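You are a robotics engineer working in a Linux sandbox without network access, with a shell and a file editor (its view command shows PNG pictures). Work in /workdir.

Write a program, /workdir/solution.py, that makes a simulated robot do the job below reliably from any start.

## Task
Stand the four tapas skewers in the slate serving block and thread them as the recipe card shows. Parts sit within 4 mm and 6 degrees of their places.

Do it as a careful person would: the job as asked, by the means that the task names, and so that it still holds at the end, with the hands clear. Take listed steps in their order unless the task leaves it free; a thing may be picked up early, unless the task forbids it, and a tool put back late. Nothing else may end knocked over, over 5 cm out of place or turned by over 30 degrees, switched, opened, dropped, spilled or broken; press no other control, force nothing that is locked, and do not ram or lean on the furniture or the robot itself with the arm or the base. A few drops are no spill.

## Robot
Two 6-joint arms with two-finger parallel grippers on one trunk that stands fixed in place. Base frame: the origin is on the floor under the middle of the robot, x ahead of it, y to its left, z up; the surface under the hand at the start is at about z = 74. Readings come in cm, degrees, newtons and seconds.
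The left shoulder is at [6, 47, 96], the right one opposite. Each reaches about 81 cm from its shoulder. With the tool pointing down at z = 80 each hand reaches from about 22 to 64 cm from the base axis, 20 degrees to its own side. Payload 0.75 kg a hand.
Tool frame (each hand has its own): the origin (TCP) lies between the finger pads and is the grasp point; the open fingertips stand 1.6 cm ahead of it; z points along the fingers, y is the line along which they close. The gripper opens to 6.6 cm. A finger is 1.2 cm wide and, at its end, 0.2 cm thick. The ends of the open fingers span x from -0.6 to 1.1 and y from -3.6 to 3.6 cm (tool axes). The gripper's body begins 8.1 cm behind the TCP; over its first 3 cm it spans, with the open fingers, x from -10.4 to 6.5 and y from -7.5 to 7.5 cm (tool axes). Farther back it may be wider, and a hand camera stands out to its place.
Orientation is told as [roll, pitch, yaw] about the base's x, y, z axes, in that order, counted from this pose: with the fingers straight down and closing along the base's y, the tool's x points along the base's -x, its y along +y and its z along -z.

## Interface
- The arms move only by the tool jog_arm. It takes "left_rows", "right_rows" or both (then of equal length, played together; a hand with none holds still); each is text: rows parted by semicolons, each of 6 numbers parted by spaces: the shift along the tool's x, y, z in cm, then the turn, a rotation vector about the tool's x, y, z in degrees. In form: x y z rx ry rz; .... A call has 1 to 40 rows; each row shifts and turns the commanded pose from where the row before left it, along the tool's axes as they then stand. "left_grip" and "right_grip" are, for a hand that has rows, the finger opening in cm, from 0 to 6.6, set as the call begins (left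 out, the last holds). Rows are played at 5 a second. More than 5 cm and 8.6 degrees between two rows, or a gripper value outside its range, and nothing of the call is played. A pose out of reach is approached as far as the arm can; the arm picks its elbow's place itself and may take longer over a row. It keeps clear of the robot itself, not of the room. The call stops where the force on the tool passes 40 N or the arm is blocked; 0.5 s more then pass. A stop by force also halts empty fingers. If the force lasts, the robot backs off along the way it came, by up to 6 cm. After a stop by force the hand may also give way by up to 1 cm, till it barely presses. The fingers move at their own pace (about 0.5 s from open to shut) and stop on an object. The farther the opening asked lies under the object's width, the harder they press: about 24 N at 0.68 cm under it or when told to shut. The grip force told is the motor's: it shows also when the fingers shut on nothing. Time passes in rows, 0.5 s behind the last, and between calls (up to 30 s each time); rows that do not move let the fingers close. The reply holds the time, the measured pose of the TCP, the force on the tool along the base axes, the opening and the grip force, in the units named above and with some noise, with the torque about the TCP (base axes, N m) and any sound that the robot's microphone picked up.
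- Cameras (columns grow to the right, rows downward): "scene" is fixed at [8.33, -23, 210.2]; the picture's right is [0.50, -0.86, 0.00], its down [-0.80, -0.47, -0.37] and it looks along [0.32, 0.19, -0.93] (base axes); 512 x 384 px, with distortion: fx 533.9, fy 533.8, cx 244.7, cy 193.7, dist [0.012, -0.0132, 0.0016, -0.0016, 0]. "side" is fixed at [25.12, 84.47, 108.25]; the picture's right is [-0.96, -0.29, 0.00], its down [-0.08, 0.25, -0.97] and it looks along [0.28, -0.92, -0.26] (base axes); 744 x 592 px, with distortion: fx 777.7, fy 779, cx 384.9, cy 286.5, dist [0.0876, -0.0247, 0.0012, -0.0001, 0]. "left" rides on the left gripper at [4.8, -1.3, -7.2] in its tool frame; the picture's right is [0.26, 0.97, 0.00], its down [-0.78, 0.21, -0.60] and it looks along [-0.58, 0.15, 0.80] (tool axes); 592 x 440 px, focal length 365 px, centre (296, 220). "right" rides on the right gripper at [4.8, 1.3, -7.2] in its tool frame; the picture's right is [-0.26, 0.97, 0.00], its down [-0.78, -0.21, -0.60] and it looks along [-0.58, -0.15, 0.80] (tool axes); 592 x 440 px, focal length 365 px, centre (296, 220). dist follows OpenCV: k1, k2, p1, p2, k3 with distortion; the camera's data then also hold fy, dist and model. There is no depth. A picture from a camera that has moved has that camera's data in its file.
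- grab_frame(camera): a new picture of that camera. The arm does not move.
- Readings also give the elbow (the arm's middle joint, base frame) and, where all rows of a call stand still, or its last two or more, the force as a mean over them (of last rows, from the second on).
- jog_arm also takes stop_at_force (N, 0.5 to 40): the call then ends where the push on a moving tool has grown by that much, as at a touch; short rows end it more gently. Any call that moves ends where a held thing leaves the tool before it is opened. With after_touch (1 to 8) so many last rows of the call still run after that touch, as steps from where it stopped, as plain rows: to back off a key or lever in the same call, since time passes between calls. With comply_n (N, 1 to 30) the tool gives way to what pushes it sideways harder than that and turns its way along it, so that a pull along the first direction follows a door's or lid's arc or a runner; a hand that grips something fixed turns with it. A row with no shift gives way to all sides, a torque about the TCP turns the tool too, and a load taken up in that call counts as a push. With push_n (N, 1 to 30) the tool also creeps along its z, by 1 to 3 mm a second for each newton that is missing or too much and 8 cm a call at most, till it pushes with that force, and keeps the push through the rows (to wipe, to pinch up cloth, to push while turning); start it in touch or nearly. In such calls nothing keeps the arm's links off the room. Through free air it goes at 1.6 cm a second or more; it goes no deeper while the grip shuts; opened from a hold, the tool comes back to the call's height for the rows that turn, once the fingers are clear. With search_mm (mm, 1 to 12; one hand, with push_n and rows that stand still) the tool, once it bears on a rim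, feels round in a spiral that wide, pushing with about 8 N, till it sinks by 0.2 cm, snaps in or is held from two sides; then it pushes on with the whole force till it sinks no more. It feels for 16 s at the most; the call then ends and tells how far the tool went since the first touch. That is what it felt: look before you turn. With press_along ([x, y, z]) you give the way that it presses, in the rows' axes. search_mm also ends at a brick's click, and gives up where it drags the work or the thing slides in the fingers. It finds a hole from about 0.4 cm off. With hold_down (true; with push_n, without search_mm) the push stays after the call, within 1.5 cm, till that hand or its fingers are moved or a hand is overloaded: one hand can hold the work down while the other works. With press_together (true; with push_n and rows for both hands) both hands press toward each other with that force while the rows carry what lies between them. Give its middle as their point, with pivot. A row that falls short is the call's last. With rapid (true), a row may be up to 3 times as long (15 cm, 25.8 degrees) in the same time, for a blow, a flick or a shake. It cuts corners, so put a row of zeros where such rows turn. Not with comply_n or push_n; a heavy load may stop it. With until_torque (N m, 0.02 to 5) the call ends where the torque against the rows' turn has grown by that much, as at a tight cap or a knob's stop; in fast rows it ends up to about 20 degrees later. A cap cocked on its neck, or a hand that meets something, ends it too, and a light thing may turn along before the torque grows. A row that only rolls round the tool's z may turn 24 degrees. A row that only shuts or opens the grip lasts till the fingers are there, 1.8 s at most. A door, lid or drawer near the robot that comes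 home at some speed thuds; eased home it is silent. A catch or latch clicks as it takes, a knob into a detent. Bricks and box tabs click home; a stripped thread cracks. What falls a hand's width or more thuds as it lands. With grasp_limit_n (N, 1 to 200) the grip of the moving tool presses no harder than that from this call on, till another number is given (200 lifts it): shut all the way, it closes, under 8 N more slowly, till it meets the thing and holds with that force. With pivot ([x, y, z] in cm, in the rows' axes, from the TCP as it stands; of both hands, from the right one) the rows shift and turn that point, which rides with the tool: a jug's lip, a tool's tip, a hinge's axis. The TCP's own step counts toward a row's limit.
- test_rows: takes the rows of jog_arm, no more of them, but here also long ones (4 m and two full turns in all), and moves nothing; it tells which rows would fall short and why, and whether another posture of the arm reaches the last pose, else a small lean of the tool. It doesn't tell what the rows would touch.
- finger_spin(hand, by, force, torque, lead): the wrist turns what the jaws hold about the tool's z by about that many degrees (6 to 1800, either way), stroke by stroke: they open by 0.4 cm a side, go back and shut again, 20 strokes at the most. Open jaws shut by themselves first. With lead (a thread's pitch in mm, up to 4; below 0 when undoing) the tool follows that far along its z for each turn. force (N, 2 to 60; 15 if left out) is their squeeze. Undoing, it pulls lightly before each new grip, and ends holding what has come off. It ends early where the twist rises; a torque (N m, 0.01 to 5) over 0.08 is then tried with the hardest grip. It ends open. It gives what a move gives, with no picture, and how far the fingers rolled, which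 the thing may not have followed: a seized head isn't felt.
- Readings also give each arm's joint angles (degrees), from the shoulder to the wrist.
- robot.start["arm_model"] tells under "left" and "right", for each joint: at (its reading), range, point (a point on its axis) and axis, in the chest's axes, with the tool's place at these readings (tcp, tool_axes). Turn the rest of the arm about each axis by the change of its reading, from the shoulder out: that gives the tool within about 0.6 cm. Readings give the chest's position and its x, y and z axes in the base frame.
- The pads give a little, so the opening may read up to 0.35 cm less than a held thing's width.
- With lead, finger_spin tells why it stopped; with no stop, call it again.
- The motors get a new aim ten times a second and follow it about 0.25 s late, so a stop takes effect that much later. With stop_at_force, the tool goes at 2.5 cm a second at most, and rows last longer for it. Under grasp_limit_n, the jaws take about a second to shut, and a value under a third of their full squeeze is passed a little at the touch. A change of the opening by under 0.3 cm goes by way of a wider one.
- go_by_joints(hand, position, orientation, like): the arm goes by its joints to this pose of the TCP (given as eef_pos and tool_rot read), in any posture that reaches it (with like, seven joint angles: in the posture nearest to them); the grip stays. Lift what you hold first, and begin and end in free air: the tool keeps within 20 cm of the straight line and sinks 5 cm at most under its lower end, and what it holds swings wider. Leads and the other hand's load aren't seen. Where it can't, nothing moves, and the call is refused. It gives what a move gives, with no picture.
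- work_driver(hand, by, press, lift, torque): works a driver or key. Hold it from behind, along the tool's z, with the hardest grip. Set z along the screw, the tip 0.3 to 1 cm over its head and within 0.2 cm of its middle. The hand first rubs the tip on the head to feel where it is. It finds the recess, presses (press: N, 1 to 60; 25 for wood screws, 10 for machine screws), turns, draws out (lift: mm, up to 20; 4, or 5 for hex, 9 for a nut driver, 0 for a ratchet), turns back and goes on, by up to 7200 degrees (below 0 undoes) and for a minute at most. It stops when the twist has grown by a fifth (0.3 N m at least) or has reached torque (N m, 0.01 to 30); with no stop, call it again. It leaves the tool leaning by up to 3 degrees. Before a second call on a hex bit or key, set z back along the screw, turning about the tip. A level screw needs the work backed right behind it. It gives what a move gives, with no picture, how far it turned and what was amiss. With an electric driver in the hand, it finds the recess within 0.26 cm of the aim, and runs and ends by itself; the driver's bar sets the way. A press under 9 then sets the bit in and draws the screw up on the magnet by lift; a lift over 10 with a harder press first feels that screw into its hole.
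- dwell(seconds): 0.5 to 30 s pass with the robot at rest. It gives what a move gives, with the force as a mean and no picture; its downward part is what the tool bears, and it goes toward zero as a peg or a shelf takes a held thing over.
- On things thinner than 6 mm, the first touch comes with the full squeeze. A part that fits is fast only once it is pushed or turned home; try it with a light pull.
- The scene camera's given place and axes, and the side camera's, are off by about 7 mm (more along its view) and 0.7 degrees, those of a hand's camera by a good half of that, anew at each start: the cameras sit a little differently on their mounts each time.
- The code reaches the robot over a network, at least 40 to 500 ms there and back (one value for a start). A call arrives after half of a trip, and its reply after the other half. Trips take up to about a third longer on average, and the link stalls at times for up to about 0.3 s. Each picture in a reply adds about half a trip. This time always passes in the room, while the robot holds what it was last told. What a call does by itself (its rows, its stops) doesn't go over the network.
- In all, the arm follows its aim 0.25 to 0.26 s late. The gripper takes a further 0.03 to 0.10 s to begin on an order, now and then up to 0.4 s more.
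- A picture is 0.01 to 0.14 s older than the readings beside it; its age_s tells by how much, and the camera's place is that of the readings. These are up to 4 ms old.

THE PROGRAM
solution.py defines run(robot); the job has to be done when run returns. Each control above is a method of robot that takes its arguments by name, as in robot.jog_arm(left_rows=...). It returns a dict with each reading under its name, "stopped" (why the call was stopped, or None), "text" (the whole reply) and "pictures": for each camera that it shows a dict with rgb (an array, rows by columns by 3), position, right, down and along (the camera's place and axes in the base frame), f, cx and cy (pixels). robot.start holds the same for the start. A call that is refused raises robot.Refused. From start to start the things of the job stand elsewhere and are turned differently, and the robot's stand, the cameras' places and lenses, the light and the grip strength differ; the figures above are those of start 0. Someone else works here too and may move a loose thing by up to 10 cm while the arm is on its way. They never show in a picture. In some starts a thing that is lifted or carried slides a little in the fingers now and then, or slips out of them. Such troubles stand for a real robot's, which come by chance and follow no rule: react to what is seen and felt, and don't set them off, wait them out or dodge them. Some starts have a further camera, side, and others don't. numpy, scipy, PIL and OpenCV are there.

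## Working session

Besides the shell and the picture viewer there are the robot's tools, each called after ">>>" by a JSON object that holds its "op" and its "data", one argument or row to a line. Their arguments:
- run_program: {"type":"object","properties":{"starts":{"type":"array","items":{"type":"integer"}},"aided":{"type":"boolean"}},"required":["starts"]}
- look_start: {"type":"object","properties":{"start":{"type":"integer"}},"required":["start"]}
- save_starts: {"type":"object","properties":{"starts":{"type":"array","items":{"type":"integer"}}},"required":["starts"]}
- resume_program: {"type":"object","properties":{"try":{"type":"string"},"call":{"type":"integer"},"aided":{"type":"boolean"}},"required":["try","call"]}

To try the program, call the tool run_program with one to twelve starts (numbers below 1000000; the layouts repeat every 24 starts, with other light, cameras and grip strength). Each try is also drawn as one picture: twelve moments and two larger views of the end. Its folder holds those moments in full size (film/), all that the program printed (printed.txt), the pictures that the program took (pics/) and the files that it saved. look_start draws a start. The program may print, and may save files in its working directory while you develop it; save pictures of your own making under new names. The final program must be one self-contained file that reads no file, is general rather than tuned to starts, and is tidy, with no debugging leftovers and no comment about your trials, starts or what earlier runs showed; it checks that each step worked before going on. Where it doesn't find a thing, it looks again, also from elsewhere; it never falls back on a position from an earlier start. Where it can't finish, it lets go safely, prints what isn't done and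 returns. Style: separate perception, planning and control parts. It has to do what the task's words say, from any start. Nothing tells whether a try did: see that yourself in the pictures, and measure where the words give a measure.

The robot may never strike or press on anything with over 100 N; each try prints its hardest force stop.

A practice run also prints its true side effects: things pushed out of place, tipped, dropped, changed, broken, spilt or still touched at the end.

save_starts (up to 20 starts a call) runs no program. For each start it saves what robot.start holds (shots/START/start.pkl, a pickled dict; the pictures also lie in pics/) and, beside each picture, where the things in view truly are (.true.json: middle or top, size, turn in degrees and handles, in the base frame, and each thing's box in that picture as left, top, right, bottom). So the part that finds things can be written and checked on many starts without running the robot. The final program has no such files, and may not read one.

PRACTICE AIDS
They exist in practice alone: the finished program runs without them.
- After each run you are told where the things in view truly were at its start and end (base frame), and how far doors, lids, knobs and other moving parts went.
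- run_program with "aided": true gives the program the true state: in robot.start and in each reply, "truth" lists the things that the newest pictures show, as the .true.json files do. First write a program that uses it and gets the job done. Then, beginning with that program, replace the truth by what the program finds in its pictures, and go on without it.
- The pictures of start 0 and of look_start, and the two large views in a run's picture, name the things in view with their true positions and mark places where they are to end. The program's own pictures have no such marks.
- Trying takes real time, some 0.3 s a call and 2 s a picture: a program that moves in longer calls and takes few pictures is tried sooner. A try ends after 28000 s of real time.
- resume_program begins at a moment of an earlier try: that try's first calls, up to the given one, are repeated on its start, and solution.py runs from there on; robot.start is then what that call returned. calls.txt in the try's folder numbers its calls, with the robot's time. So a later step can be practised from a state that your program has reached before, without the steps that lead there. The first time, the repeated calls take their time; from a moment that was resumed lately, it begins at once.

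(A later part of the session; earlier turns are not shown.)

```bash
cd /workdir && cat src/10_geometry.py src/20_models.py src/30_views.py
```

```text
import copy
import itertools
from collections import Counter, namedtuple

import cv2
import numpy as np
from scipy.spatial import ConvexHull, KDTree
from scipy.spatial.transform import Rotation

# =============================================================================
# Geometry: rigid frames (4 x 4 matrices; cm and radians) and the arm's linkage
# =============================================================================

UP = np.array([0.0, 0.0, 1.0])
HANDS = ("left", "right")
TOOL_DOWN = np.diag([-1.0, 1.0, -1.0])
SHOULDER = {"left": np.array([6.0, 47.0, 96.0]), "right": np.array([6.0, -47.0, 96.0])}
UPPER_ARM = np.array([5.955, 0.0, 30.0])
FOREARM = 30.0
HAND_LENGTH = 19.974
LINK_TO_TOOL = np.array([[0.0, 0.0, 1.0], [0.0, 1.0, 0.0], [-1.0, 0.0, 0.0]])


def unit(v):
    v = np.asarray(v, float)
    return v / np.maximum(np.linalg.norm(v, axis=-1, keepdims=True), 1e-12)


def excess(value, scale):
    return (np.maximum(value, 0.0) / scale) ** 2


def about(axis, angle):
    """Rotation matrices about coordinate axis 0, 1 or 2."""
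    angle = np.asarray(angle, float)
    i, j = (axis + 1) % 3, (axis + 2) % 3
    matrix = np.zeros(angle.shape + (3, 3))
    matrix[..., axis, axis] = 1.0
    matrix[..., i, i] = matrix[..., j, j] = np.cos(angle)
    matrix[..., j, i] = np.sin(angle)
    matrix[..., i, j] = -np.sin(angle)
    return matrix


def turn(vector):
    return Rotation.from_rotvec(vector).as_matrix()


def turn_vector(matrix):
    return Rotation.from_matrix(matrix).as_rotvec()


def turn_between(a, b):
    """The smallest rotation that takes direction a to direction b."""
    axis = np.cross(a, b)
    return turn(unit(axis) * np.arctan2(np.linalg.norm(axis), np.dot(a, b)))


def frame(position=(0.0, 0.0, 0.0), rotation=np.eye(3)):
    position, rotation = np.asarray(position, float), np.asarray(rotation, float)
    pose = np.zeros(np.broadcast_shapes(position.shape[:-1], rotation.shape[:-2]) + (4, 4))
    pose[..., :3, :3], pose[..., :3, 3], pose[..., 3, 3] = rotation, position, 1.0
    return pose


def place(pose):
    return pose[..., :3, 3]


def axes(pose):
    return pose[..., :3, :3]


def inverse(pose):
    back = np.swapaxes(axes(pose), -1, -2)
    return frame(-(back @ place(pose)[..., None])[..., 0], back)


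def carry(pose, points):
    """Points given in a frame (or in each of several), expressed outside it."""
    return points @ np.swapaxes(axes(pose), -1, -2) + place(pose)[..., None, :]


def shifted(pose, offset):
    return frame(place(pose) + offset, axes(pose))


def nudge(twist):
    """The frame for a small turn (first three numbers) and shift (last three)."""
    return frame(twist[..., 3:], turn(twist[..., :3]))


def twist_of(pose):
    return np.concatenate([turn_vector(axes(pose)), place(pose)], axis=-1)


def between(start, end, fractions):
    """Poses on the straight way from start to end."""
    fractions = np.asarray(fractions, float)[:, None]
    swing = turn_vector(axes(end) @ axes(start).T)
    return frame(place(start) + fractions * (place(end) - place(start)), turn(fractions * swing) @ axes(start))


def gap(a, b):
    """Distance and angle between two poses."""
    return np.linalg.norm(place(a) - place(b)), np.linalg.norm(turn_vector(axes(a).T @ axes(b)))


def heading_of(vector):
    return np.arctan2(vector[..., 1], vector[..., 0])


def tilt_of(pose):
    """Angle between a frame's z axis and the vertical, whichever end is up."""
    return np.arccos(np.clip(np.abs(pose[..., 2, 2]), 0.0, 1.0))


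def leaning(heading, lean, bank):
    """Tool axes with the fingers leaning from straight down toward a heading, and banked to one side."""
    return about(2, heading) @ about(0, bank) @ about(1, -lean) @ TOOL_DOWN


def pose_from_reading(position, angles):
    return frame(position, Rotation.from_euler("xyz", angles, degrees=True).as_matrix() @ TOOL_DOWN)


def reading_angles(pose):
    return Rotation.from_matrix(axes(pose) @ TOOL_DOWN).as_euler("xyz", degrees=True)


def linkage(hand, joints):
    """Elbow, wrist, the forearm's axes and the tool's pose for given joint angles."""
    upper = about(2, joints[..., 0]) @ about(1, joints[..., 1])
    elbow = SHOULDER[hand] + upper @ UPPER_ARM
    fore = upper @ about(1, joints[..., 2])
    wrist = elbow + FOREARM * fore[..., 0]
    last = fore @ about(0, joints[..., 3]) @ about(1, joints[..., 4]) @ about(0, joints[..., 5])
    return elbow, wrist, fore, frame(wrist + HAND_LENGTH * last[..., 0], last @ LINK_TO_TOOL)


def forward(hand, joints):
    return linkage(hand, joints)[3]


def wrist_offset(hand, pose):
    return place(pose) - HAND_LENGTH * pose[..., :3, 2] - SHOULDER[hand]


def backward(hand, pose):
    """Joint angles (elbow up) for a tool pose; the arm is stretched where it is out of reach."""
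    wrist = wrist_offset(hand, pose)
    span, upper = np.linalg.norm(wrist, axis=-1), np.linalg.norm(UPPER_ARM)
    waist = heading_of(wrist)
    rise = np.arcsin(wrist[..., 2] / span)
    at_shoulder = np.arccos(np.clip((upper**2 + span**2 - FOREARM**2) / (2 * upper * span), -1, 1))
    at_wrist = np.arccos(np.clip((FOREARM**2 + span**2 - upper**2) / (2 * FOREARM * span), -1, 1))
    shoulder = np.arctan2(UPPER_ARM[2], UPPER_ARM[0]) - rise - at_shoulder
    droop = at_wrist - rise
    rest = np.swapaxes(about(2, waist) @ about(1, droop), -1, -2) @ axes(pose) @ LINK_TO_TOOL.T
    return np.stack([waist, shoulder, droop - shoulder, np.arctan2(rest[..., 1, 0], -rest[..., 2, 0]),
                     np.arccos(np.clip(rest[..., 0, 0], -1, 1)), np.arctan2(rest[..., 0, 1], rest[..., 0, 2])], -1)


def gravity_load(hand, joints):
    """The weight's torque on each joint, as a share of what it is with the arm stretched."""
    elbow, wrist, fore, tool = linkage(hand, joints)
    across = fore[..., 1]
    wrist_across = (fore @ about(0, joints[..., 3]))[..., 1]
    hand_mass = wrist + 0.45 * (place(tool) - wrist)
    fore_mass = 0.5 * (elbow + wrist)

    def torque(axis, pivot, mass_place):
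        return np.sum(np.cross(mass_place - pivot, -UP) * axis, -1)

    base = SHOULDER[hand]
    load = np.zeros(joints.shape)
    load[..., 1] = (0.4 * torque(across, base, elbow) + 0.75 * torque(across, base, fore_mass)
                    + torque(across, base, hand_mass)) / 115.0
    load[..., 2] = (0.75 * torque(across, elbow, fore_mass) + torque(across, elbow, hand_mass)) / 50.0
    load[..., 3] = torque(fore[..., 0], wrist, hand_mass) / 9.0
    load[..., 4] = torque(wrist_across, wrist, hand_mass) / 9.0
    return load


class Convex:
    """A convex body given by its corners."""

    def __init__(self, corners):
        self.corners = np.asarray(corners, float)
        planes = np.unique(ConvexHull(self.corners).equations.round(5), axis=0)
        self.normals, self.offsets = planes[:, :3], planes[:, 3]

    def distance(self, points):
        """A lower bound on the distance from the body; negative inside."""
        heights = self.normals @ points.reshape(-1, 3).T + self.offsets[:, None]
        return heights.max(0).reshape(points.shape[:-1])

    def cuts(self, eye, points, margin=0.0):
        """Whether the sight lines from an eye to points pass through the body."""
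        start = eye @ self.normals.T + self.offsets - margin
        slope = (points - eye) @ self.normals.T
        slope = np.where(np.abs(slope) < 1e-9, 1e-9, slope)
        crossing = -start / slope
        enters = np.where(slope < 0, crossing, 0.0).max(-1)
        leaves = np.where(slope > 0, crossing, 1.0).min(-1)
        return enters < leaves


def box_corners(x, y, z):
    return np.array(list(itertools.product(x, y, z)), float)




# =============================================================================
# Models: the recipe, the things on the table and the gripper
# =============================================================================

TABLE = 74.0
# The card's steps 2 to 5: one layer after another, each from the leftmost hole to the rightmost.
RECIPE = (("skewer", "skewer", "skewer", "skewer"),
          ("chorizo", "gherkin", "chorizo", "gherkin"),
          ("manchego", "onion", "manchego", "onion"),
          ("olive", "tomato", "olive", "tomato"))
PIECES = ("chorizo", "gherkin", "manchego", "onion", "olive", "tomato")
SLABS = ("card", "block", "rack", "board")
BLOCK_HOLES = (-9.0, -3.0, 3.0, 9.0)
RACK_HOLES = (-6.3, -2.1, 2.1, 6.3)
# Heights on a skewer count from the middle of its collar.
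PEG_END, COLLAR_TOP, SKEWER_TIP = -3.0, 1.0, 9.2
COLLAR_IN_BLOCK, COLLAR_IN_RACK = 4.4, 3.8
BORE = 0.37


def ring(radius, height=0.0, count=32):
    angles = np.arange(count) * 2 * np.pi / count
    return np.stack([radius * np.cos(angles), radius * np.sin(angles), np.full(count, height)], -1)


def square(half, height, rounding=0.0):
    """Corners of a square with rounded corners."""
    quarter = ring(rounding, height, 16)[:5 if rounding else 1] + [half - rounding, half - rounding, 0.0]
    return np.concatenate([quarter @ about(2, k * np.pi / 2).T for k in range(4)])


def turned(profile, count=32):
    return np.concatenate([ring(radius, height, count) for radius, height in profile])


def spread(starts, ends, spacing):
    """Evenly spaced points on line segments, and the segment that each lies on."""
    counts = np.maximum(1, np.round(np.linalg.norm(ends - starts, axis=1) / spacing)).astype(int)
    owner = np.repeat(np.arange(len(starts)), counts)
    fraction = (np.arange(len(owner)) - np.repeat(np.cumsum(counts) - counts, counts) + 0.5) / counts[owner]
    return starts[owner] + fraction[:, None] * (ends - starts)[owner], owner


def mesh_edges(corners):
    """The edges of a convex body: their two ends and the normals of the faces on either side."""
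    hull = ConvexHull(corners)
    face, slot = np.nonzero(hull.neighbors > np.arange(len(hull.simplices))[:, None])
    first, second = hull.equations[face, :3], hull.equations[hull.neighbors[face, slot], :3]
    bent = np.sum(first * second, 1) < 0.9999
    starts, ends = corners[hull.simplices[face, (slot + 1) % 3]], corners[hull.simplices[face, (slot + 2) % 3]]
    return starts[bent], ends[bent], first[bent], second[bent]


class Shape:
    """A kind of thing: its convex parts, and points on the edges that can show in a picture.

    Marks are closed lines on a face (a bore's rim, a brass ring), each with that face's normal.
    """

    def __init__(self, name, parts, marks=(), spacing=0.12, creased=False):
        self.name, self.spacing = name, spacing
        self.parts = [Convex(corners) for corners in parts]
        self.corners = np.concatenate(parts)
        self.half = np.abs(self.corners).max(0)
        self.extent = np.linalg.norm(self.corners, axis=1).max()
        lines = [mesh_edges(corners) for corners in parts]
        lines += [(loop, np.roll(loop, -1, 0)) + (np.tile(normal, (len(loop), 1)),) * 2 for loop, normal in marks]
        starts, ends, first, second = (np.concatenate(column) for column in zip(*lines))
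        source = np.repeat(np.arange(len(lines)), [len(line[0]) for line in lines])
        self.points, owner = spread(starts, ends, spacing)
        self.tangents, self.first, self.second = unit(ends - starts)[owner], first[owner], second[owner]
        self.part = source[owner]
        self.marked = self.part >= len(parts)
        self.sharp = self.marked | (creased & (self.part == 0) & (np.sum(self.first * self.second, 1) < 0.7))
        self.skin = self.points[np.unique(np.round(self.points / 0.7), axis=0, return_index=True)[1]]
        self.beads = np.array([[0.0, 0.0, 0.0, self.extent]] if len(parts) == 1 else
                              [[0.0, 0.0, height, 0.7] for height in np.arange(PEG_END + 0.5, SKEWER_TIP)])


def bored(name, corners, rim):
    """A piece of food with a bore along its z axis."""
    top = corners[:, 2].max()
    return Shape(name, [corners], [(rim + top * UP, UP), (rim[::-1] - top * UP, -UP)])


def barrel(name, radius, end_radius, half_height, bulge):
    profile = [(radius - (radius - end_radius) * abs(share) ** bulge, share * half_height)
               for share in (-1.0, -0.75, -0.4, 0.0, 0.4, 0.75, 1.0)]
    return bored(name, turned(profile), ring(BORE))


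def slab(name, length, width, height, marks=()):
    corners = box_corners((-length / 2, length / 2), (-width / 2, width / 2), (0.0, height))
    return Shape(name, [corners], marks, spacing=0.4, creased=True)


SHAPES = {shape.name: shape for shape in (
    barrel("chorizo", 1.5, 1.35, 0.63, 5.0),
    barrel("gherkin", 1.2, 1.04, 0.89, 2.0),
    barrel("onion", 1.1, 0.85, 0.95, 2.2),
    barrel("tomato", 1.35, 1.06, 1.2, 2.2),
    barrel("olive", 0.99, 0.77, 1.18, 2.8),
    bored("manchego", np.concatenate([square(half, side * height, 0.15) for side in (-1, 1)
                                      for half, height in ((1.0, 0.9), (0.9, 1.0))]), square(BORE, 0.0)),
    Shape("skewer", [turned([(0.7, 0.04 - COLLAR_TOP), (0.7, COLLAR_TOP - 0.04)]),
                     turned([(0.15, COLLAR_TOP), (0.15, SKEWER_TIP - 0.7), (0.02, SKEWER_TIP)], 16),
                     turned([(0.33, PEG_END), (0.33, -COLLAR_TOP)], 16)], creased=True),
    slab("block", 26.0, 8.0, 3.4, [(ring(0.77, 3.4) + [along, 0.0, 0.0], UP) for along in BLOCK_HOLES]),
    slab("rack", 16.8, 4.0, 2.3),
    slab("board", 19.0, 14.0, 1.2),
    Shape("card", [box_corners((0.0, 0.3), (-21.0, 21.0), (0.0, 29.7)) @ about(1, np.radians(30)).T],
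          spacing=0.7, creased=True))}


class Thing:
    """Something on the table or in a hand, where it is believed to be."""

    def __init__(self, name, pose):
        self.name, self.shape, self.pose = name, SHAPES[name], pose
        self.put_aside = False

    def bodies(self):
        return [(part, self.pose) for part in self.shape.parts]


# The finger on the tool's +y side, with y counted from its pad at the tip.
FINGER = np.array([[0.8, 0.0, 1.66], [-0.17, 0.0, 1.66], [0.8, 0.22, 1.66], [-0.17, 0.22, 1.66],
                   [1.9, 0.55, -4.0], [-2.2, 0.55, -4.0], [1.9, 2.62, -4.0], [-2.2, 2.62, -4.0]])
FINGER_ROOT = np.concatenate([box_corners((-2.45, 2.45), (0.8, 2.6), (-8.1, -4.25)),
                              box_corners((-2.1, 2.1), (3.0,), (-8.1, -4.4))])
# Stretches of the finger's outline as its hand's camera sees it, and the way that is outward there.
FINGER_OUTLINE = (((0.603, -0.002, 1.658), (0.023, -0.006, 1.652), (0.0, -1.0, 1.0), 8),
                  ((-0.252, 0.014, 1.424), (-1.992, 0.495, -3.435), (0.0, -1.0, 0.0), 30),
                  ((0.845, 0.315, 1.427), (1.371, 1.407, -1.136), (1.0, 0.0, 0.3), 24))
FINGER_BODIES = (Convex(FINGER), Convex(FINGER_ROOT))
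# The fingers' rail, the hand camera, the bracket opposite it and the wrist.
PALM = (Convex(box_corners((-3.0, 3.0), (-7.6, 7.6), (-10.7, -7.8))),
        Convex([(x, y, z) for x, z in ((3.0, -8.5), (5.4, -6.8), (6.5, -8.1), (5.2, -9.2)) for y in (-2.4, 2.4)]),
        Convex(np.concatenate([box_corners((-10.5, -3.0), (-2.8, 2.8), (-13.5, -9.3)),
                               box_corners((-12.2,), (-2.8, 2.8), (-13.5, -11.0))])),
        Convex(box_corners((-4.5, 4.5), (-5.0, 5.0), (-23.0, -10.0))))
LIMB = Convex(box_corners((-4.0, 34.0), (-5.0, 5.0), (-5.0, 5.0)))
PEDESTAL = Convex(box_corners((-30.0, 18.5), (-80.0, 80.0), (0.0, 84.0)))
WIDEST = 6.6


def finger_frames(opening):
    """Where each finger is in the tool's frame; the second is the first one's mirror image."""
    return [frame((0.0, side * opening / 2, 0.0), np.diag([1.0, side, 1.0])) for side in (1.0, -1.0)]


def finger_bodies(tool, opening):
    return [(body, tool @ finger) for finger in finger_frames(opening) for body in FINGER_BODIES]


def arm_bodies(hand, joints, opening):
    elbow, _, fore, tool = linkage(hand, joints)
    upper = frame(SHOULDER[hand], turn_between(fore[:, 0], unit(elbow - SHOULDER[hand])) @ fore)
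    return [(LIMB, upper), (LIMB, frame(elbow, fore))] + [(body, tool) for body in PALM] + finger_bodies(tool, opening)


# =============================================================================
# Perception: pictures, colours and edges
# =============================================================================

# Each colour is a stroke in the plane of log(red / green) and log(green / blue), counted from the
# table's wood: its two ends, its width, and the range of log brightness.
COLOURS = {"wood": ((-0.04, -0.05), (0.05, 0.1), 0.04, (-1.4, 0.5)),
           "block": ((-0.22, -0.37), (-0.04, -0.14), 0.06, (-1.8, 0.05)),
           "rack": ((0.15, -0.2), (0.35, 0.0), 0.08, (-2.0, -0.45)),
           "board": ((-0.2, -0.3), (-0.1, -0.15), 0.06, (-0.3, 0.9)),
           "card": ((-0.2, -0.3), (-0.08, -0.15), 0.06, (-0.2, 0.9)),
           "skewer": ((0.0, 0.0), (0.12, 0.2), 0.08, (-1.4, 0.6)),
           "onion": ((-0.2, -0.3), (-0.06, -0.06), 0.05, (-1.0, 0.9)),
           "manchego": ((-0.11, 0.05), (0.04, 0.45), 0.05, (-1.2, 0.8)),
           "olive": ((-0.2, 0.25), (-0.13, 0.8), 0.06, (-1.7, 0.5)),
           "gherkin": ((-0.22, 0.05), (-0.36, 0.45), 0.07, (-2.2, 0.6)),
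           "chorizo": ((0.4, -0.22), (0.9, 0.05), 0.12, (-2.6, -0.1)),
           "tomato": ((0.95, -0.05), (1.35, 0.5), 0.14, (-2.6, -0.1))}
TONES = np.array([[0.0, 1.0, 0.0], [1.0, -1.0, 1.0], [0.0, 0.0, -1.0]], np.float32)
OPPONENTS = np.array([[0.35, 1.0, 0.7], [0.5, -1.0, 0.7], [0.15, 0.0, -1.4]], np.float32)


def tones(rgb):
    """Log brightness, log(red / green) and log(green / blue)."""
    return np.log(np.asarray(rgb, np.float32) + 6.0) @ TONES


def likeness(tone, name):
    """From 0 to 1: how well tones, counted from the wood's, fit a thing's colour."""
    start, end, width, (darkest, brightest) = COLOURS[name]
    stroke = np.subtract(end, start, dtype=np.float32)
    hue = tone[..., 1:] - np.float32(start)
    hue = hue - np.clip(hue @ stroke / (stroke @ stroke), 0.0, 1.0)[..., None] * stroke
    light = tone[..., 0] - np.clip(tone[..., 0], darkest, brightest)
    return np.exp(-0.5 * (np.sum(hue * hue, -1) / width**2 + (light / 0.15) ** 2))


def commonest(tone):
    """The tone that most of the given ones gather round."""
    centre = np.median(tone, axis=0)
    for width in (0.15, 0.1, 0.07, 0.05):
        distance = np.linalg.norm(tone[:, 1:] - centre[1:], axis=1)
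        centre = np.median(tone[distance <= max(width, np.percentile(distance, 10))], axis=0)
    return centre


def camera_pose(picture):
    left, _, right = np.linalg.svd(np.column_stack([picture["right"], picture["down"], picture["along"]]))
    return frame(picture["position"], left @ right)


class View:
    """One picture, with its lens, the camera's pose and the bodies of the robot that are in the way."""

    def __init__(self, picture):
        self.rgb = cv2.GaussianBlur(np.ascontiguousarray(picture["rgb"]), (0, 0), 0.6)
        self.size = np.array(self.rgb.shape[1::-1])
        self.focal = np.array([picture["f"], picture.get("fy", picture["f"])])
        self.centre = np.array([picture["cx"], picture["cy"]]) - 0.5
        self.radial = picture.get("dist", (0.0, 0.0))[:2]
        self.pose = camera_pose(picture)
        self.wood = np.zeros(3, np.float32)
        self.screens = []
        self.joints = self.tool = self.opening = None

    def pixels(self, local):
        """Pixels of points in the camera's frame."""
        flat = np.clip(local[..., :2] / np.maximum(local[..., 2:], 1e-3), -3.0, 3.0)
        away = np.minimum(np.sum(flat * flat, -1, keepdims=True), 1.0)
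        pixels = flat * (1.0 + self.radial[0] * away + self.radial[1] * away**2) * self.focal + self.centre
        return np.where(local[..., 2:] > 1.0, pixels, -1000.0)

    def project(self, points):
        return self.pixels((points - place(self.pose)) @ axes(self.pose))

    def scale(self, point):
        """Pixels to the centimetre at a point."""
        return self.focal[0] / max(2.0, (point - place(self.pose)) @ self.pose[:3, 2])

    def within(self, pixels, border=3.0):
        return np.all((pixels > border) & (pixels < self.size - 1 - border), -1)

    def shows(self, points, bodies=(), margin=0.15):
        """Whether points are in the picture, with neither the robot nor the given bodies before them."""
        seen = self.within(self.project(points))
        for group, beyond in ((self.screens, abs(margin)), (bodies, margin)):
            for body, pose in group:
                if seen.any():
                    local = (np.vstack([place(self.pose), points[seen]]) - place(pose)) @ axes(pose)
                    seen[seen] = ~body.cuts(local[0], local[1:], beyond)
        return seen

    def sample(self, pixels, image=None):
        """The colours (or another image's values) at any array of pixels."""
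        image = self.rgb if image is None else image
        count = pixels[..., 0].size
        grid = np.zeros((count // 1024 + 1, 1024, 2), np.float32)
        grid.reshape(-1, 2)[:count] = pixels.reshape(-1, 2)
        values = cv2.remap(image, grid, None, cv2.INTER_LINEAR, borderMode=cv2.BORDER_REPLICATE)
        values = values.reshape((-1,) + image.shape[2:])[:count]
        return values.reshape(pixels.shape[:-1] + image.shape[2:]).astype(np.float32)

    def tone(self, pixels):
        return tones(self.sample(pixels)) - self.wood

    def contrast(self, pixels, normals):
        """The strength of an edge at each pixel, across the given normals."""
        ahead, behind = self.sample(pixels + 1.2 * normals), self.sample(pixels - 1.2 * normals)
        return np.linalg.norm((ahead - behind) @ OPPONENTS, axis=-1) / (0.25 * (ahead + behind).max(-1) + 15.0)

    def find_edges(self, pixels, normals, reach):
        """The offset of the clearest edge near each pixel along its normal, and that edge's strength."""
        step = 0.5 if reach <= 6 else 1.0
        offsets = np.arange(-reach - 3 * step, reach + 3.1 * step, step)
        across = pixels[:, None] + offsets[:, None] * normals[:, None]
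        along = (normals[:, ::-1] * [1.0, -1.0])[:, None]
        profile = sum(self.sample(across + side * along) for side in (-1.5, 0.0, 1.5)) / 3.0
        change = (profile[:, 4:] + profile[:, 3:-1] - profile[:, 1:-3] - profile[:, :-4]) @ OPPONENTS
        slope = np.linalg.norm(change, axis=-1) * 0.4 / step
        strength = slope / (0.5 * profile[:, 2:-2].max(-1) + 15.0)
        offsets = offsets[3:-3]
        peaks = (slope[:, 1:-1] >= slope[:, :-2]) & (slope[:, 1:-1] > slope[:, 2:])
        merit = peaks * np.sqrt(strength[:, 1:-1]) * np.exp(-0.7 * (offsets / reach) ** 2)
        rows, best = np.arange(len(pixels)), merit.argmax(1)
        before, top, after = (slope[rows, best + k] for k in range(3))
        fraction = np.clip(0.5 * (before - after) / np.minimum(before - 2 * top + after, -1e-6), -0.5, 0.5)
        return offsets[best] + step * fraction, strength[rows, best + 1] * peaks[rows, best]


Outline = namedtuple("Outline", "points pixels normals zooms outer marked")
Sighting = namedtuple("Sighting", "points pixels normals weights")
FAINTEST_EDGE = 0.06


def outline(shape, pose, view, bodies=()):
    """Points of a thing (in its own frame) that should show as edges, with their pixels and normals.

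    The zoom of a point tells how much nearer to the camera it is than the thing's origin.
    """
    seen_from = inverse(view.pose) @ pose
    eye = place(inverse(seen_from))
    sight = unit(eye - shape.points)
    first, second = np.sum(shape.first * sight, 1), np.sum(shape.second * sight, 1)
    outer = (first > 0) != (second > 0)
    index = np.flatnonzero(outer | (shape.sharp & (np.minimum(first, second) > 0.17)))
    pixels = view.pixels(carry(seen_from, shape.points[index]))
    inside = view.within(pixels)
    index, pixels = index[inside], pixels[inside]
    if len(index):
        cells = np.floor(pixels / max(2.0, shape.spacing * view.scale(place(pose))))
        index = index[np.unique(cells @ [1.0, 1000.0], return_index=True)[1]]
        index = index[view.shows(carry(pose, shape.points[index]), bodies, 0.07)]
    for number, part in enumerate(shape.parts if len(shape.parts) > 1 else ()):
        index = index[(shape.part[index] == number) | ~part.cuts(eye, shape.points[index], 0.04)]
    across = np.cross(shape.tangents[index], sight[index])
    outward = shape.first[index] * np.abs(second[index, None]) + shape.second[index] * np.abs(first[index, None])
    across = np.where(outer[index, None], outward, across)
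    local = carry(seen_from, shape.points[index])
    return Outline(shape.points[index], view.pixels(local), unit(across @ axes(seen_from)[:2].T),
                   np.clip(seen_from[2, 3] / local[:, 2:], 1.0, 4.0), outer[index], shape.marked[index])


def sight_edges(view, lines, reach, shift=(0.0, 0.0)):
    """Where the edges of an outline are found in the picture."""
    pixels = lines.pixels + shift
    offsets, strength = view.find_edges(pixels, lines.normals * lines.zooms, reach)
    weights = np.clip((strength - FAINTEST_EDGE) / (2 * FAINTEST_EDGE), 0.0, 1.0)
    return Sighting(lines.points, pixels + offsets[:, None] * lines.normals * lines.zooms,
                    lines.normals / lines.zooms, weights)


def misses(view, seen_from, sighting):
    """Pixels by which a thing, posed so in the camera's frame, misses its sighted edges."""
    return np.sum((view.pixels(carry(seen_from, sighting.points)) - sighting.pixels) * sighting.normals, -1)


def settle(residuals, start, spread, weights, softness, rounds=3):
    """Robust least squares about a start that is known to within the given spreads.

    The function takes a stack of parameter vectors. Returns the parameters and their covariance.
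    """
    values, steps = np.array(start, float), 1e-4 * np.eye(len(start))
    for _ in range(rounds):
        probes = residuals(np.vstack([values, values + steps]))
        slopes = (probes[1:] - probes[0]) / 1e-4
        trust = weights / (1.0 + (probes[0] / softness) ** 2) / softness**2
        normal = (slopes * trust) @ slopes.T + np.diag(1.0 / spread**2)
        values -= np.linalg.solve(normal, slopes @ (trust * probes[0]) + values / spread**2)
    return values, np.linalg.inv(normal)
```

```bash
cd /workdir && cat src/32_fitting.py src/35_calibration.py src/36_close.py src/38_finding.py
```

```text
# =============================================================================
# Perception: fitting a thing's pose to pictures
# =============================================================================

Fit = namedtuple("Fit", "pose edges colour views doubt")


def leeway(tilt, yaw, sideways, height):
    """How far a pose may be off: turns in degrees and shifts in cm."""
    return np.array([*np.radians([tilt, tilt, yaw]), sideways, sideways, height]) + 1e-4


def best_shift(view, thing, lines, reach):
    """The shift in the picture, up to a reach in pixels, at which an outline fits best."""
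    some = slice(None, None, max(1, len(lines.pixels) // 60))
    pixels, normals, outer = lines.pixels[some], lines.normals[some], lines.outer[some]
    depth = np.clip(0.25 * view.scale(place(thing.pose)), 2.0, 5.0) * normals[outer]
    shift, step = np.zeros(2), max(1.0, reach / 10)
    while step >= 0.7:
        steps = np.arange(-(reach // step), reach // step + 1) * step
        shifts = shift + np.stack(np.meshgrid(steps, steps), -1).reshape(-1, 2)
        at = pixels + shifts[:, None]
        seen = view.within(at)
        contrast = view.contrast(at, normals * max(1.0, step / 2.5))
        merit = np.mean(contrast / (contrast + 2 * FAINTEST_EDGE) * seen, 1)
        if outer.any() and thing.name != "skewer":
            wide = depth * max(1.0, step / 3)
            inside, outside = (likeness(view.tone(at[:, outer] + side * wide), thing.name) for side in (-1, 1))
            merit += 0.6 * np.mean((inside - outside) * seen[:, outer], 1)
        shift, reach, step = shifts[merit.argmax()], step, step / 2
    return shift


def edges_shown(thing, view, lines, shift=(0.0, 0.0)):
    """From 0 to 1 for each point of an outline: whether the picture has an edge there."""
    offsets, strength = view.find_edges(lines.pixels + shift, lines.normals * lines.zooms, 3)
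    tolerance = max(1.0, 0.05 * view.scale(place(thing.pose)))
    return np.clip(strength / FAINTEST_EDGE - 1.0, 0.0, 1.0) * np.exp(-0.5 * (offsets / tolerance) ** 2)


def colour_shown(thing, view, lines, shift):
    """From 0 to 1 for each point of an outline: whether the thing's colour lies inside it."""
    depth = np.clip(0.3 * view.scale(place(thing.pose)), 2.0, 8.0)
    return likeness(view.tone((lines.pixels + shift - depth * lines.normals)[lines.outer]), thing.name)


def agreement(thing, view, bodies=()):
    """The share of a thing's expected edges that a view shows; 0 if too few are in sight."""
    lines = outline(thing.shape, thing.pose, view, bodies)
    return np.mean(edges_shown(thing, view, lines)) if len(lines.points) >= 8 else 0.0


def fit(thing, views, spread, search=0.0, bodies=(), slack=0.03, basis=np.eye(3), reaches=(0.25, 0.14, 0.08)):
    """The pose near a thing's believed one that best fits the edges in some views.

    The spread tells how far the belief may be off along the basis' axes, the search how far to look
    for the thing in each picture and the slack how far each camera may be off, both in cm.
    """
    pivot = frame(place(thing.pose), basis)
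    relative = inverse(pivot) @ thing.pose
    trial, shifts = Thing(thing.name, thing.pose), {}
    for view in views:
        lines = outline(thing.shape, thing.pose, view, bodies)
        if len(lines.points) >= 10:
            reach = search * view.scale(place(thing.pose))
            shifts[view] = best_shift(view, thing, lines, reach) if search else np.zeros(2)
    views = list(shifts)
    if not views:
        return Fit(thing.pose, 0.0, 0.0, 0, spread)
    scales = np.array([view.scale(place(thing.pose)) for view in views])
    spread = np.concatenate([spread, np.repeat(0.4 + slack * scales, 2)])
    values = np.zeros(len(spread))
    for reach in reaches:
        sightings = [sight_edges(view, outline(thing.shape, trial.pose, view, bodies), max(2.0, reach * scale),
                                 shifts[view]) for view, scale in zip(views, scales)]
        if not values.any():
            values[6:] = np.concatenate(list(shifts.values()))

        def residuals(probe):
            pose = pivot @ nudge(probe[:, :6]) @ relative
            return np.concatenate([misses(view, inverse(view.pose) @ pose, sighting)
                                   + probe[:, 6 + 2 * k:8 + 2 * k] @ sighting.normals.T
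                                   for k, (view, sighting) in enumerate(zip(views, sightings))], -1)

        weights = np.concatenate([0.3 * sighting.weights for sighting in sightings])
        values, covariance = settle(residuals, values, spread, weights, max(0.6, 0.3 * reach * scales.mean()))
        trial.pose = pivot @ nudge(values[:6]) @ relative
        shifts = dict(zip(views, values[6:].reshape(-1, 2)))
    shown = [(view, outline(thing.shape, trial.pose, view, bodies)) for view in views]
    edges = np.concatenate([edges_shown(trial, view, lines, shifts[view]) for view, lines in shown])
    colour = np.concatenate([colour_shown(trial, view, lines, shifts[view]) for view, lines in shown])
    return Fit(trial.pose, edges.sum() / (len(edges) + 3), colour.sum() / (len(colour) + 1), len(views),
               np.sqrt(np.diag(covariance)[:6]))


# =============================================================================
# Perception: where the tools and their cameras truly are
# =============================================================================

class Calibration:
    """How an arm's readings relate to the true poses of its tool and its camera.

    The errors are six joint offsets, the give of four joints under the arm's weight, a shift of the
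    shoulder, and a turn and a shift of the camera on its mount.
    """

    SPREAD = np.concatenate([np.radians([0.8] * 3 + [2.5] * 3 + [0.6] * 4), [0.3] * 3,
                             np.radians([0.35] * 3), [0.25, 0.25, 0.7]])
    MOUNT = slice(13, 19)

    def __init__(self, hand, nominal_mount, lens):
        self.hand, self.nominal_mount, self.lens = hand, nominal_mount, lens
        self.errors = np.zeros(len(self.SPREAD))
        self.wood = np.zeros(3, np.float32)

    def deflection(self, joints, errors):
        give = np.zeros(errors.shape[:-1] + (6,))
        give[..., 1:5] = errors[..., 6:10]
        return errors[..., :6] + give * gravity_load(self.hand, joints)

    def tool(self, joints, errors=None):
        errors = self.errors if errors is None else errors
        return shifted(forward(self.hand, joints + self.deflection(joints, errors)), errors[..., 10:13])

    def mount(self, errors=None):
        return self.nominal_mount @ nudge((self.errors if errors is None else errors)[..., self.MOUNT])

    def joints_for(self, tool):
        """The joint readings at which the tool truly has a pose."""
        true = backward(self.hand, shifted(tool, -self.errors[10:13]))
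        return true - self.deflection(true - self.errors[:6], self.errors)

    def span(self, tool):
        """How far the wrist is from the shoulder at a tool pose."""
        return np.linalg.norm(wrist_offset(self.hand, shifted(tool, -self.errors[10:13])), axis=-1)

    def view(self, picture, joints, opening):
        view = View(picture)
        view.joints, view.opening = joints, opening
        return self.situate(view)

    def situate(self, view):
        """Puts a view of this hand's camera where it truly was."""
        view.tool, view.wood = self.tool(view.joints), self.wood
        view.pose, view.screens = view.tool @ self.mount(), finger_bodies(view.tool, view.opening)
        return view


def table_tone(views):
    """The tone of the table's wood in one camera's views."""
    spots = np.stack(np.meshgrid(np.arange(24.0, 70.0), np.arange(-45.0, 45.0), [TABLE]), -1).reshape(-1, 3)
    return commonest(np.concatenate([tones(view.sample(view.project(spots[view.shows(spots, margin=0.8)])))
                                     for view in views]))


def sight_fingers(calibration, views):
    """Finds the fingers' outline, which stays put while the table moves behind it, and fits the mount to it."""
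    view = views[0]
    steady = np.percentile([other.rgb[..., 0] for other in views], 75, axis=0).astype(np.float32)
    stretches = [(np.linspace(start, end, count), np.tile(np.subtract(end, start), (count, 1)),
                  np.tile(outward, (count, 1))) for start, end, outward, count in FINGER_OUTLINE]
    points, tangents, outward = (np.concatenate(column) for column in zip(*stretches))
    fingers = finger_frames(view.opening)
    points = np.concatenate([carry(finger, points) for finger in fingers])
    tangents, outward = (np.concatenate([ways @ axes(finger) for finger in fingers]) for ways in (tangents, outward))
    errors, sighting = np.zeros(6), None
    for reach in (45, 25, 10, 5, 3):
        seen_from = inverse(calibration.nominal_mount @ nudge(errors))
        local = carry(seen_from, points)
        across = np.cross(tangents @ axes(seen_from).T, local)
        normals = unit(across[:, :2] * np.sign(np.sum(across * (outward @ axes(seen_from).T), 1))[:, None])
        offsets = np.arange(-reach - 2.0, reach + 2.1, 0.25)
        pixels = view.pixels(local)[:, None] + offsets[:, None] * normals[:, None]
        profile = view.sample(pixels, steady)
        rise = (profile[:, 8:] - profile[:, :-8]) * (profile[:, :-8] < 0.6 * np.median(steady[:120]))
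        rise = cv2.GaussianBlur(rise * view.within(pixels[:, 4:-4]), (9, 1), 2.0)
        found = pixels[np.arange(len(points)), rise.argmax(1) + 4]
        sighting = Sighting(points, found, normals, 1.0 * (rise.max(1) > 12.0))
        errors, _ = settle(lambda trial: misses(view, inverse(calibration.nominal_mount @ nudge(trial)), sighting),
                           errors, Calibration.SPREAD[Calibration.MOUNT], 0.2 * sighting.weights, max(0.5, reach / 6), 6)
    calibration.errors[Calibration.MOUNT] = errors
    return sighting


def flat_nudge(values):
    """The frame for a shift along the table and a turn about the vertical."""
    return frame(values * [1.0, 1.0, 0.0], about(2, values[..., 2]))


def adjust(calibrations, block, views, fingers, sightings, softness):
    """Fits the arms' errors and the block's pose to the sightings of the block and of the fingers."""
    count, origin = len(Calibration.SPREAD), block.pose

    def residuals(trial):
        pose, rows = origin @ flat_nudge(trial[:, :3]), []
        for number, hand in enumerate(HANDS):
            errors = trial[:, 3 + number * count:][:, :count]
            mount = calibrations[hand].mount(errors)
            rows.append(misses(views[hand][0], inverse(mount), fingers[hand]))
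            for view, sighting in sightings[hand]:
                camera = calibrations[hand].tool(view.joints, errors) @ mount
                rows.append(misses(view, inverse(camera) @ pose, sighting))
        return np.concatenate(rows, -1)

    weights = np.concatenate([part for hand in HANDS for part in
                              [3.0 * fingers[hand].weights] + [sighting.weights for _, sighting in sightings[hand]]])
    start = np.concatenate([np.zeros(3)] + [calibrations[hand].errors for hand in HANDS])
    spread = np.concatenate([[3.0, 3.0, 0.1], Calibration.SPREAD, Calibration.SPREAD])
    values, _ = settle(residuals, start, spread, 0.1 * weights, softness, 5)
    block.pose = origin @ flat_nudge(values[:3])
    for number, hand in enumerate(HANDS):
        calibrations[hand].errors = values[3 + number * count:][:count]
        for view in views[hand]:
            calibrations[hand].situate(view)


def calibrate(calibrations, block, views):
    """Calibrates both arms on their views of the block. Returns the share of its edges that fit, by hand."""
    fingers = {}
    for hand in HANDS:
        calibrations[hand].errors[:] = 0.0
        calibrations[hand].wood = table_tone(views[hand])
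        fingers[hand] = sight_fingers(calibrations[hand], views[hand])
        for view in views[hand]:
            calibrations[hand].situate(view)
    for search, reach in ((70, 12), (30, 8), (0, 6), (0, 3), (0, 2)):
        sightings = {hand: [] for hand in HANDS}
        for hand, view in ((hand, view) for hand in HANDS for view in views[hand]):
            lines = outline(block.shape, block.pose, view)
            if len(lines.points) > 30:
                shift = best_shift(view, block, lines, search) if search else (0.0, 0.0)
                sightings[hand].append((view, sight_edges(view, lines, reach, shift)))
        adjust(calibrations, block, views, fingers, sightings, reach / 4)
    return {hand: np.median([agreement(block, view) for view in views[hand]]) for hand in HANDS}


# =============================================================================
# Perception: things in the hand and right before it
# =============================================================================

def is_lying(thing):
    return tilt_of(thing.pose) > np.radians(15)


def own_heading(thing):
    """The heading that tells how a thing is turned; round things that stand have none to tell."""
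    if is_lying(thing):
        return heading_of(thing.pose[:3, 2])
    return heading_of(thing.pose[:3, 0]) if thing.name == "manchego" else 0.0


def off_square(angle):
    """An angle less the nearest multiple of a quarter turn."""
    return (angle + np.pi / 4) % (np.pi / 2) - np.pi / 4


def pressed_side(load):
    """The direction, in a load's own frame, along which the pads press it."""
    across = load.pose[1, :3]
    if load.name == "manchego" or abs(across[2]) > 0.8:
        return np.sign(across) * (np.abs(across) == np.abs(across).max())
    return unit(across * [1.0, 1.0, 0.0])


def pressed_width(load):
    return np.ptp(load.shape.parts[0].corners @ pressed_side(load))


def fit_held(load, view):
    """The find of a load, which is posed in the tool's frame and may have slid or turned between the pads."""
    squared = turn_between(axes(load.pose) @ pressed_side(load), [0.0, 1.0, 0.0]) @ axes(load.pose)
    rotations = [squared, axes(load.pose)] + [about(1, np.radians(angle)) @ squared for angle in (8, -8, 18, -18, 32, -32)]
    spread = np.array([*np.radians([3.0, 8.0, 3.0]), 0.25, 0.06, 0.25])
    best = None
    for search, rotation in itertools.product((0.3, 0.9), rotations):
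        guess = Thing(load.name, view.tool @ frame(place(load.pose) * [1.0, 0.0, 1.0], rotation))
        found = fit(guess, [view], spread, search, slack=0.0, basis=axes(view.tool))
        best = found if best is None or found.edges > best.edges + 0.02 else best
        if best.edges > SURE:
            break
    return Find(best.edges, Thing(load.name, inverse(view.tool) @ best.pose))


# =============================================================================
# Perception: finding things on the table
# =============================================================================

CELL = 0.5
GRID = np.stack(np.meshgrid(np.arange(16.0, 92.0, CELL), np.arange(-76.0, 70.0, CELL), [0.0], indexing="ij"), -1)[:, :, 0]
WORKTOP = (GRID[..., 0] > 19.5) & (GRID[..., 0] < 82.0) & (GRID[..., 1] > -72.0) & (GRID[..., 1] < 60.0)
SURE, LIKELY, SLAB_EDGES = 0.78, 0.55, 0.55


def mosaic(views, heights, measure, bodies=()):
    """Maps of the table at given heights: the mean of some measures over the views that show a cell."""
    points = (GRID + np.multiply.outer(heights, UP)).reshape(-1, 3)
    total, maps = np.zeros(len(points)), 0.0
    for view in views:
        seen = view.shows(points, bodies, 0.3)
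        sight = place(view.pose) - points[seen]
        weight = sight[:, 2] ** 2 / np.sum(sight * sight, 1)
        values = np.array(measure(view, view.project(points[seen])))
        maps = maps + np.zeros((len(values), len(points)))
        total[seen] += weight
        maps[:, seen] += weight * values
    return (maps / (total + 0.1)).reshape((-1,) + GRID.shape[:2]).astype(np.float32)


def colours(*names):
    def measure(view, pixels):
        tone = view.tone(pixels)
        return [likeness(tone, name) for name in names]
    return measure


def dark_spots(view, pixels):
    """A measure that shows pale things on a pale board by their bore or their shade."""
    light, strength = tones(view.rgb)[..., 0], []
    for width in (3.0, 8.0):
        smooth = cv2.GaussianBlur(light, (0, 0), width)
        xx, xy, yy = (cv2.Sobel(smooth, -1, 2 - k, k, scale=0.25) for k in range(3))
        strength.append(width**2 * (0.5 * (xx + yy) - np.hypot(0.5 * (xx - yy), xy)))
    return [np.clip(view.sample(pixels, cv2.dilate(np.max(strength, 0), np.ones((7, 7)))) / 0.1, 0.0, 1.0)]


def peaks(merit, count, apart):
    """The highest spots of a map, or of a stack of maps, some way apart: layer, place and merit of each."""
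    merit, found = merit.reshape((-1,) + GRID.shape[:2]).copy(), []
    for _ in range(count):
        layer, row, column = np.unravel_index(merit.argmax(), merit.shape)
        found.append((layer, GRID[row, column], merit.max()))
        merit[:, np.linalg.norm(GRID - GRID[row, column], axis=-1) < apart] = -1.0
    return found


def slab_guesses(views, name, count, bodies=()):
    """The likeliest poses of a flat-topped thing, or of the card by its foot."""
    half = SHAPES[name].half
    height, middle = half[2], np.zeros(3)
    yaws = np.radians(np.arange(0.0, 180.0, 4.0))
    if name == "card":
        height, middle, half, yaws = 0.0, np.array([2.0, 0.0, 0.0]), np.array([2.0, half[1]]), yaws / 2 - np.pi / 4
    colour, wood = mosaic(views, TABLE + height, colours(name, "wood"), bodies)
    steps = np.arange(-50, 51) * CELL
    offsets = np.stack(np.meshgrid(steps, steps, [0.0], indexing="ij"), -1)[:, :, 0]
    merits = []
    for yaw in yaws:
        local = offsets @ about(2, yaw) - middle
        beyond = (np.abs(local[..., :2]) - half[:2]).max(-1)
        inside, around = beyond < -0.3, (beyond > 0.3) & (beyond < 2.5) & ((name != "card") | (local[..., 0] < 0))
        inside, around = np.float32(inside / inside.sum()), np.float32(around / around.sum())
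        standing_out = cv2.filter2D(colour, -1, inside - around, borderType=cv2.BORDER_CONSTANT)
        on_wood = cv2.filter2D(wood, -1, around, borderType=cv2.BORDER_CONSTANT)
        merits.append(standing_out * np.minimum(1.0, 0.1 + 1.5 * on_wood))
    return [frame(spot + TABLE * UP, about(2, yaws[layer])) for layer, spot, _ in peaks(np.array(merits), count, 10.0)]


def bodies_of(things, but=None):
    return [body for thing in things if thing is not but for body in thing.bodies()]


def near(thing, spot, distance):
    """Whether a thing is within a distance of a spot, seen from above."""
    return np.linalg.norm((place(thing.pose) - spot)[:2]) < distance


def best_views(views, thing, bodies, count=4):
    """The views that show most of a thing and from nearest, taken from places apart."""
    points = carry(thing.pose, thing.shape.skin[::len(thing.shape.skin) // 24 + 1])
    merits = np.array([view.shows(points, bodies, -0.2).mean() for view in views])
    merits = (merits > 0.15) * merits**2 * [min(view.scale(points.mean(0)), 25.0) for view in views]
    sights, chosen = unit([place(view.pose) - points.mean(0) for view in views]), []
    while len(chosen) < count and merits.max() > 0.0:
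        chosen.append(merits.argmax())
        merits *= np.minimum(1.0, 0.4 + 1.5 * np.linalg.norm(sights - sights[chosen[-1]], axis=1))
        merits[chosen] = 0.0
    return [views[index] for index in chosen]


def covered(spots, things, names, margin):
    """Whether spots lie within a margin of things of some kinds, seen from above; all behind the card counts."""
    within = np.zeros(spots.shape[:-1], bool)
    for thing in (thing for thing in things if thing.name in names):
        x, y, _ = np.moveaxis((spots - place(thing.pose)) * [1.0, 1.0, 0.0], -1, 0)
        if thing.name in SLABS:
            x, y, _ = np.moveaxis(carry(inverse(thing.pose), spots), -1, 0)
        along = x > -margin if thing.name == "card" else np.abs(x) < thing.shape.half[0] + margin
        within |= along & (np.abs(y) < thing.shape.half[1] + margin)
    return within


def support(spots, slabs):
    """The height of what lies under spots."""
    return TABLE + np.max([SHAPES[name].half[2] * covered(spots, slabs, (name,), 0.0)
                           for name in ("block", "rack", "board")], 0)


def above_ground(points, slabs):
    """How far points are from the table and from what stands on it; negative inside."""
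    return np.min([points[..., 2] - TABLE] + [slab.shape.parts[0].distance(carry(inverse(slab.pose), points))
                                             for slab in slabs], 0)


def postures(name):
    """The ways in which a piece can come to rest: on an end, on its side or leaning."""
    standing = about(2, np.radians(np.arange(0.0, 90.0, 15.0 if name == "manchego" else 90.0)))
    lying = about(2, np.radians(np.arange(0.0, 180.0, 15.0))) @ about(1, np.pi / 2)
    return standing, lying, about(2, np.radians(np.arange(0.0, 360.0, 30.0))) @ about(1, np.pi / 4)


def bore_shown(piece, views, bodies):
    """From -1 to 1: whether the piece's bore is dark in the views that should show it."""
    evidence = 0.0
    for view in views:
        sight = place(inverse(piece.pose) @ view.pose)
        end = np.sign(sight[2]) * piece.shape.half[2]
        points = carry(piece.pose, np.concatenate([ring(0.12, end, 4), ring(0.62, end, 8)]))
        if abs(unit(sight)[2]) > 0.4 and view.shows(points, bodies).all():
            light = view.tone(view.project(points))[:, 0]
            evidence += np.clip((np.median(light[4:]) - light[:4].mean()) / 0.15 - 1.0, -1.0, 1.0)
    return evidence / max(len(views), 1)


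Find = namedtuple("Find", "merit thing")


def merit_of(find):
    return find.merit


def judge(name, found, views, bodies, slabs):
    """How credible a fit is, by its edges, its colour and its bore, and by whether it rests on something."""
    thing = Thing(name, found.pose)
    afloat = above_ground(carry(found.pose, thing.shape.points), slabs).min()
    merit = found.edges + (0.12 * bore_shown(thing, views, bodies) if name in PIECES else 0.0)
    merit *= min(1.0, found.colour / 0.25) * np.exp(-excess(abs(afloat) - 0.35, 0.5))
    thing.pose = shifted(thing.pose, -afloat * UP)
    return Find(0.0 if covered(place(found.pose)[None], slabs, ("card",), 0.5)[0] else merit, thing)


def identify(name, spot, views, things):
    """The best find of a piece that lies near a spot, in whichever posture."""
    slabs = [thing for thing in things if thing.name in SLABS]
    piece = Thing(name, frame(spot + (support(spot[None], slabs)[0] + 1.0 - spot[2]) * UP))
    bodies = bodies_of([thing for thing in things if near(thing, spot, thing.shape.extent + 5.0)])
    views = best_views(views, piece, bodies, 5)
    first = fit(piece, views, leeway(0.0, 30.0, 1.0, 0.5), 1.5, bodies, reaches=(0.4, 0.25))
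    best = judge(name, first, views, bodies, slabs)
    for rotations, tilt in zip(postures(name), (2.0, 10.0, 15.0)):
        trials = [fit(Thing(name, frame(place(first.pose), rotation)), views, leeway(tilt, 10.0, 0.5, 0.5), 0.0,
                      bodies, reaches=(0.4, 0.25, 0.14, 0.08)) for rotation in rotations]
        best = max([best] + [judge(name, trial, views, bodies, slabs) for trial in trials], key=merit_of)
        if best.merit > SURE or max(trial.edges * min(1.0, trial.colour / 0.25) for trial in trials) < 0.25:
            break
    return best


def piece_spots(views, things, name):
    """Spots where a piece of a kind may lie, the likeliest first."""
    slabs = [thing for thing in things if thing.name in SLABS]
    heights, bodies = support(GRID, slabs), bodies_of(slabs)
    colour = mosaic(views, heights + 1.3, colours(name), bodies)[0]
    maps = [cv2.GaussianBlur(colour, (0, 0), 1.2) - cv2.GaussianBlur(colour, (0, 0), 5.0)]
    if name == "onion":
        pale = covered(GRID, slabs, ("card",), 3.0) | covered(GRID, slabs, ("board",), 1.0)
        dark = cv2.GaussianBlur(mosaic(views, heights + 1.8, dark_spots, bodies)[0], (0, 0), 0.7)
        maps = [maps[0] * ~pale, 0.6 * dark * pale]
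    ground = WORKTOP & ~covered(GRID, slabs, ("card", "rack"), 0.3) & ~covered(GRID, things, PIECES + ("skewer",), 0.5)
    found = [peak for merit in maps for peak in peaks(merit * ground, 16, 2.0)]
    return [spot for _, spot, merit in sorted(found, key=lambda peak: -peak[2]) if merit > 0.08]


def distinct(finds, missing, least):
    """The best finds that have a least merit, no two at one place and no more of a kind than are missing."""
    things = []
    for merit, thing in sorted(finds, key=merit_of, reverse=True):
        if (merit > least and sum(other.name == thing.name for other in things) < missing[thing.name]
                and not any(near(other, place(thing.pose), 1.5) for other in things)):
            things.append(thing)
    return things


def find_pieces(views, things, missing):
    """Pieces that are not among the known things; missing tells how many of each kind."""
    finds = []
    for name in sorted((name for name in PIECES if missing[name] > 0), key=lambda name: name == "onion"):
        for spot in piece_spots(views, things + distinct(finds, missing, SURE), name):
            sure = distinct(finds, missing, SURE)
            if sum(piece.name == name for piece in sure) >= missing[name]:
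                break
            if not any(near(piece, spot, 1.5) for piece in sure):
                finds.append(identify(name, spot, views, things + sure))
    return distinct([find for find in finds if not any(
        near(thing, place(find.thing.pose), 1.2) for thing in things if thing.name in PIECES)], missing, LIKELY)


def share_in_sight(thing, views):
    points = carry(thing.pose, thing.shape.skin)
    return np.any([view.shows(points) for view in views], 0).mean()


def fit_slab(slab, views, bodies):
    return fit(slab, best_views(views, slab, bodies, 6), leeway(0.0, 4.0, 1.5, 0.0), 2.0, bodies,
               reaches=(1.0, 0.5, 0.25, 0.1))


def fit_seated(thing, views, bodies):
    """The find of a thing that should sit in a hole or on a skewer, a cube at whichever turn."""
    turns = np.radians(np.arange(0.0, 90.0, 15.0 if thing.name == "manchego" else 90.0))
    spread = leeway(1.5, 8.0 * (thing.name == "manchego"), 0.2, 0.15)
    fits = [fit(Thing(thing.name, thing.pose @ frame(rotation=about(2, angle))), views, spread, 0.4, bodies)
            for angle in turns]
    best = max(fits, key=lambda found: found.edges)
    return Find(best.edges * min(1.0, best.colour / 0.2), Thing(thing.name, best.pose))


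def find_skewers(views, things, missing):
    """Skewers that are not among the known things."""
    rack, finds = next(thing for thing in things if thing.name == "rack"), []
    for along in RACK_HOLES if missing["skewer"] else ():
        skewer = Thing("skewer", rack.pose @ frame((along, 0.0, COLLAR_IN_RACK)))
        if not any(thing.name == "skewer" and near(thing, place(skewer.pose), 1.5) for thing in things):
            finds.append(fit_seated(skewer, best_views(views, skewer, bodies_of(things)), bodies_of(things)))
    return distinct(finds, missing, LIKELY)
```

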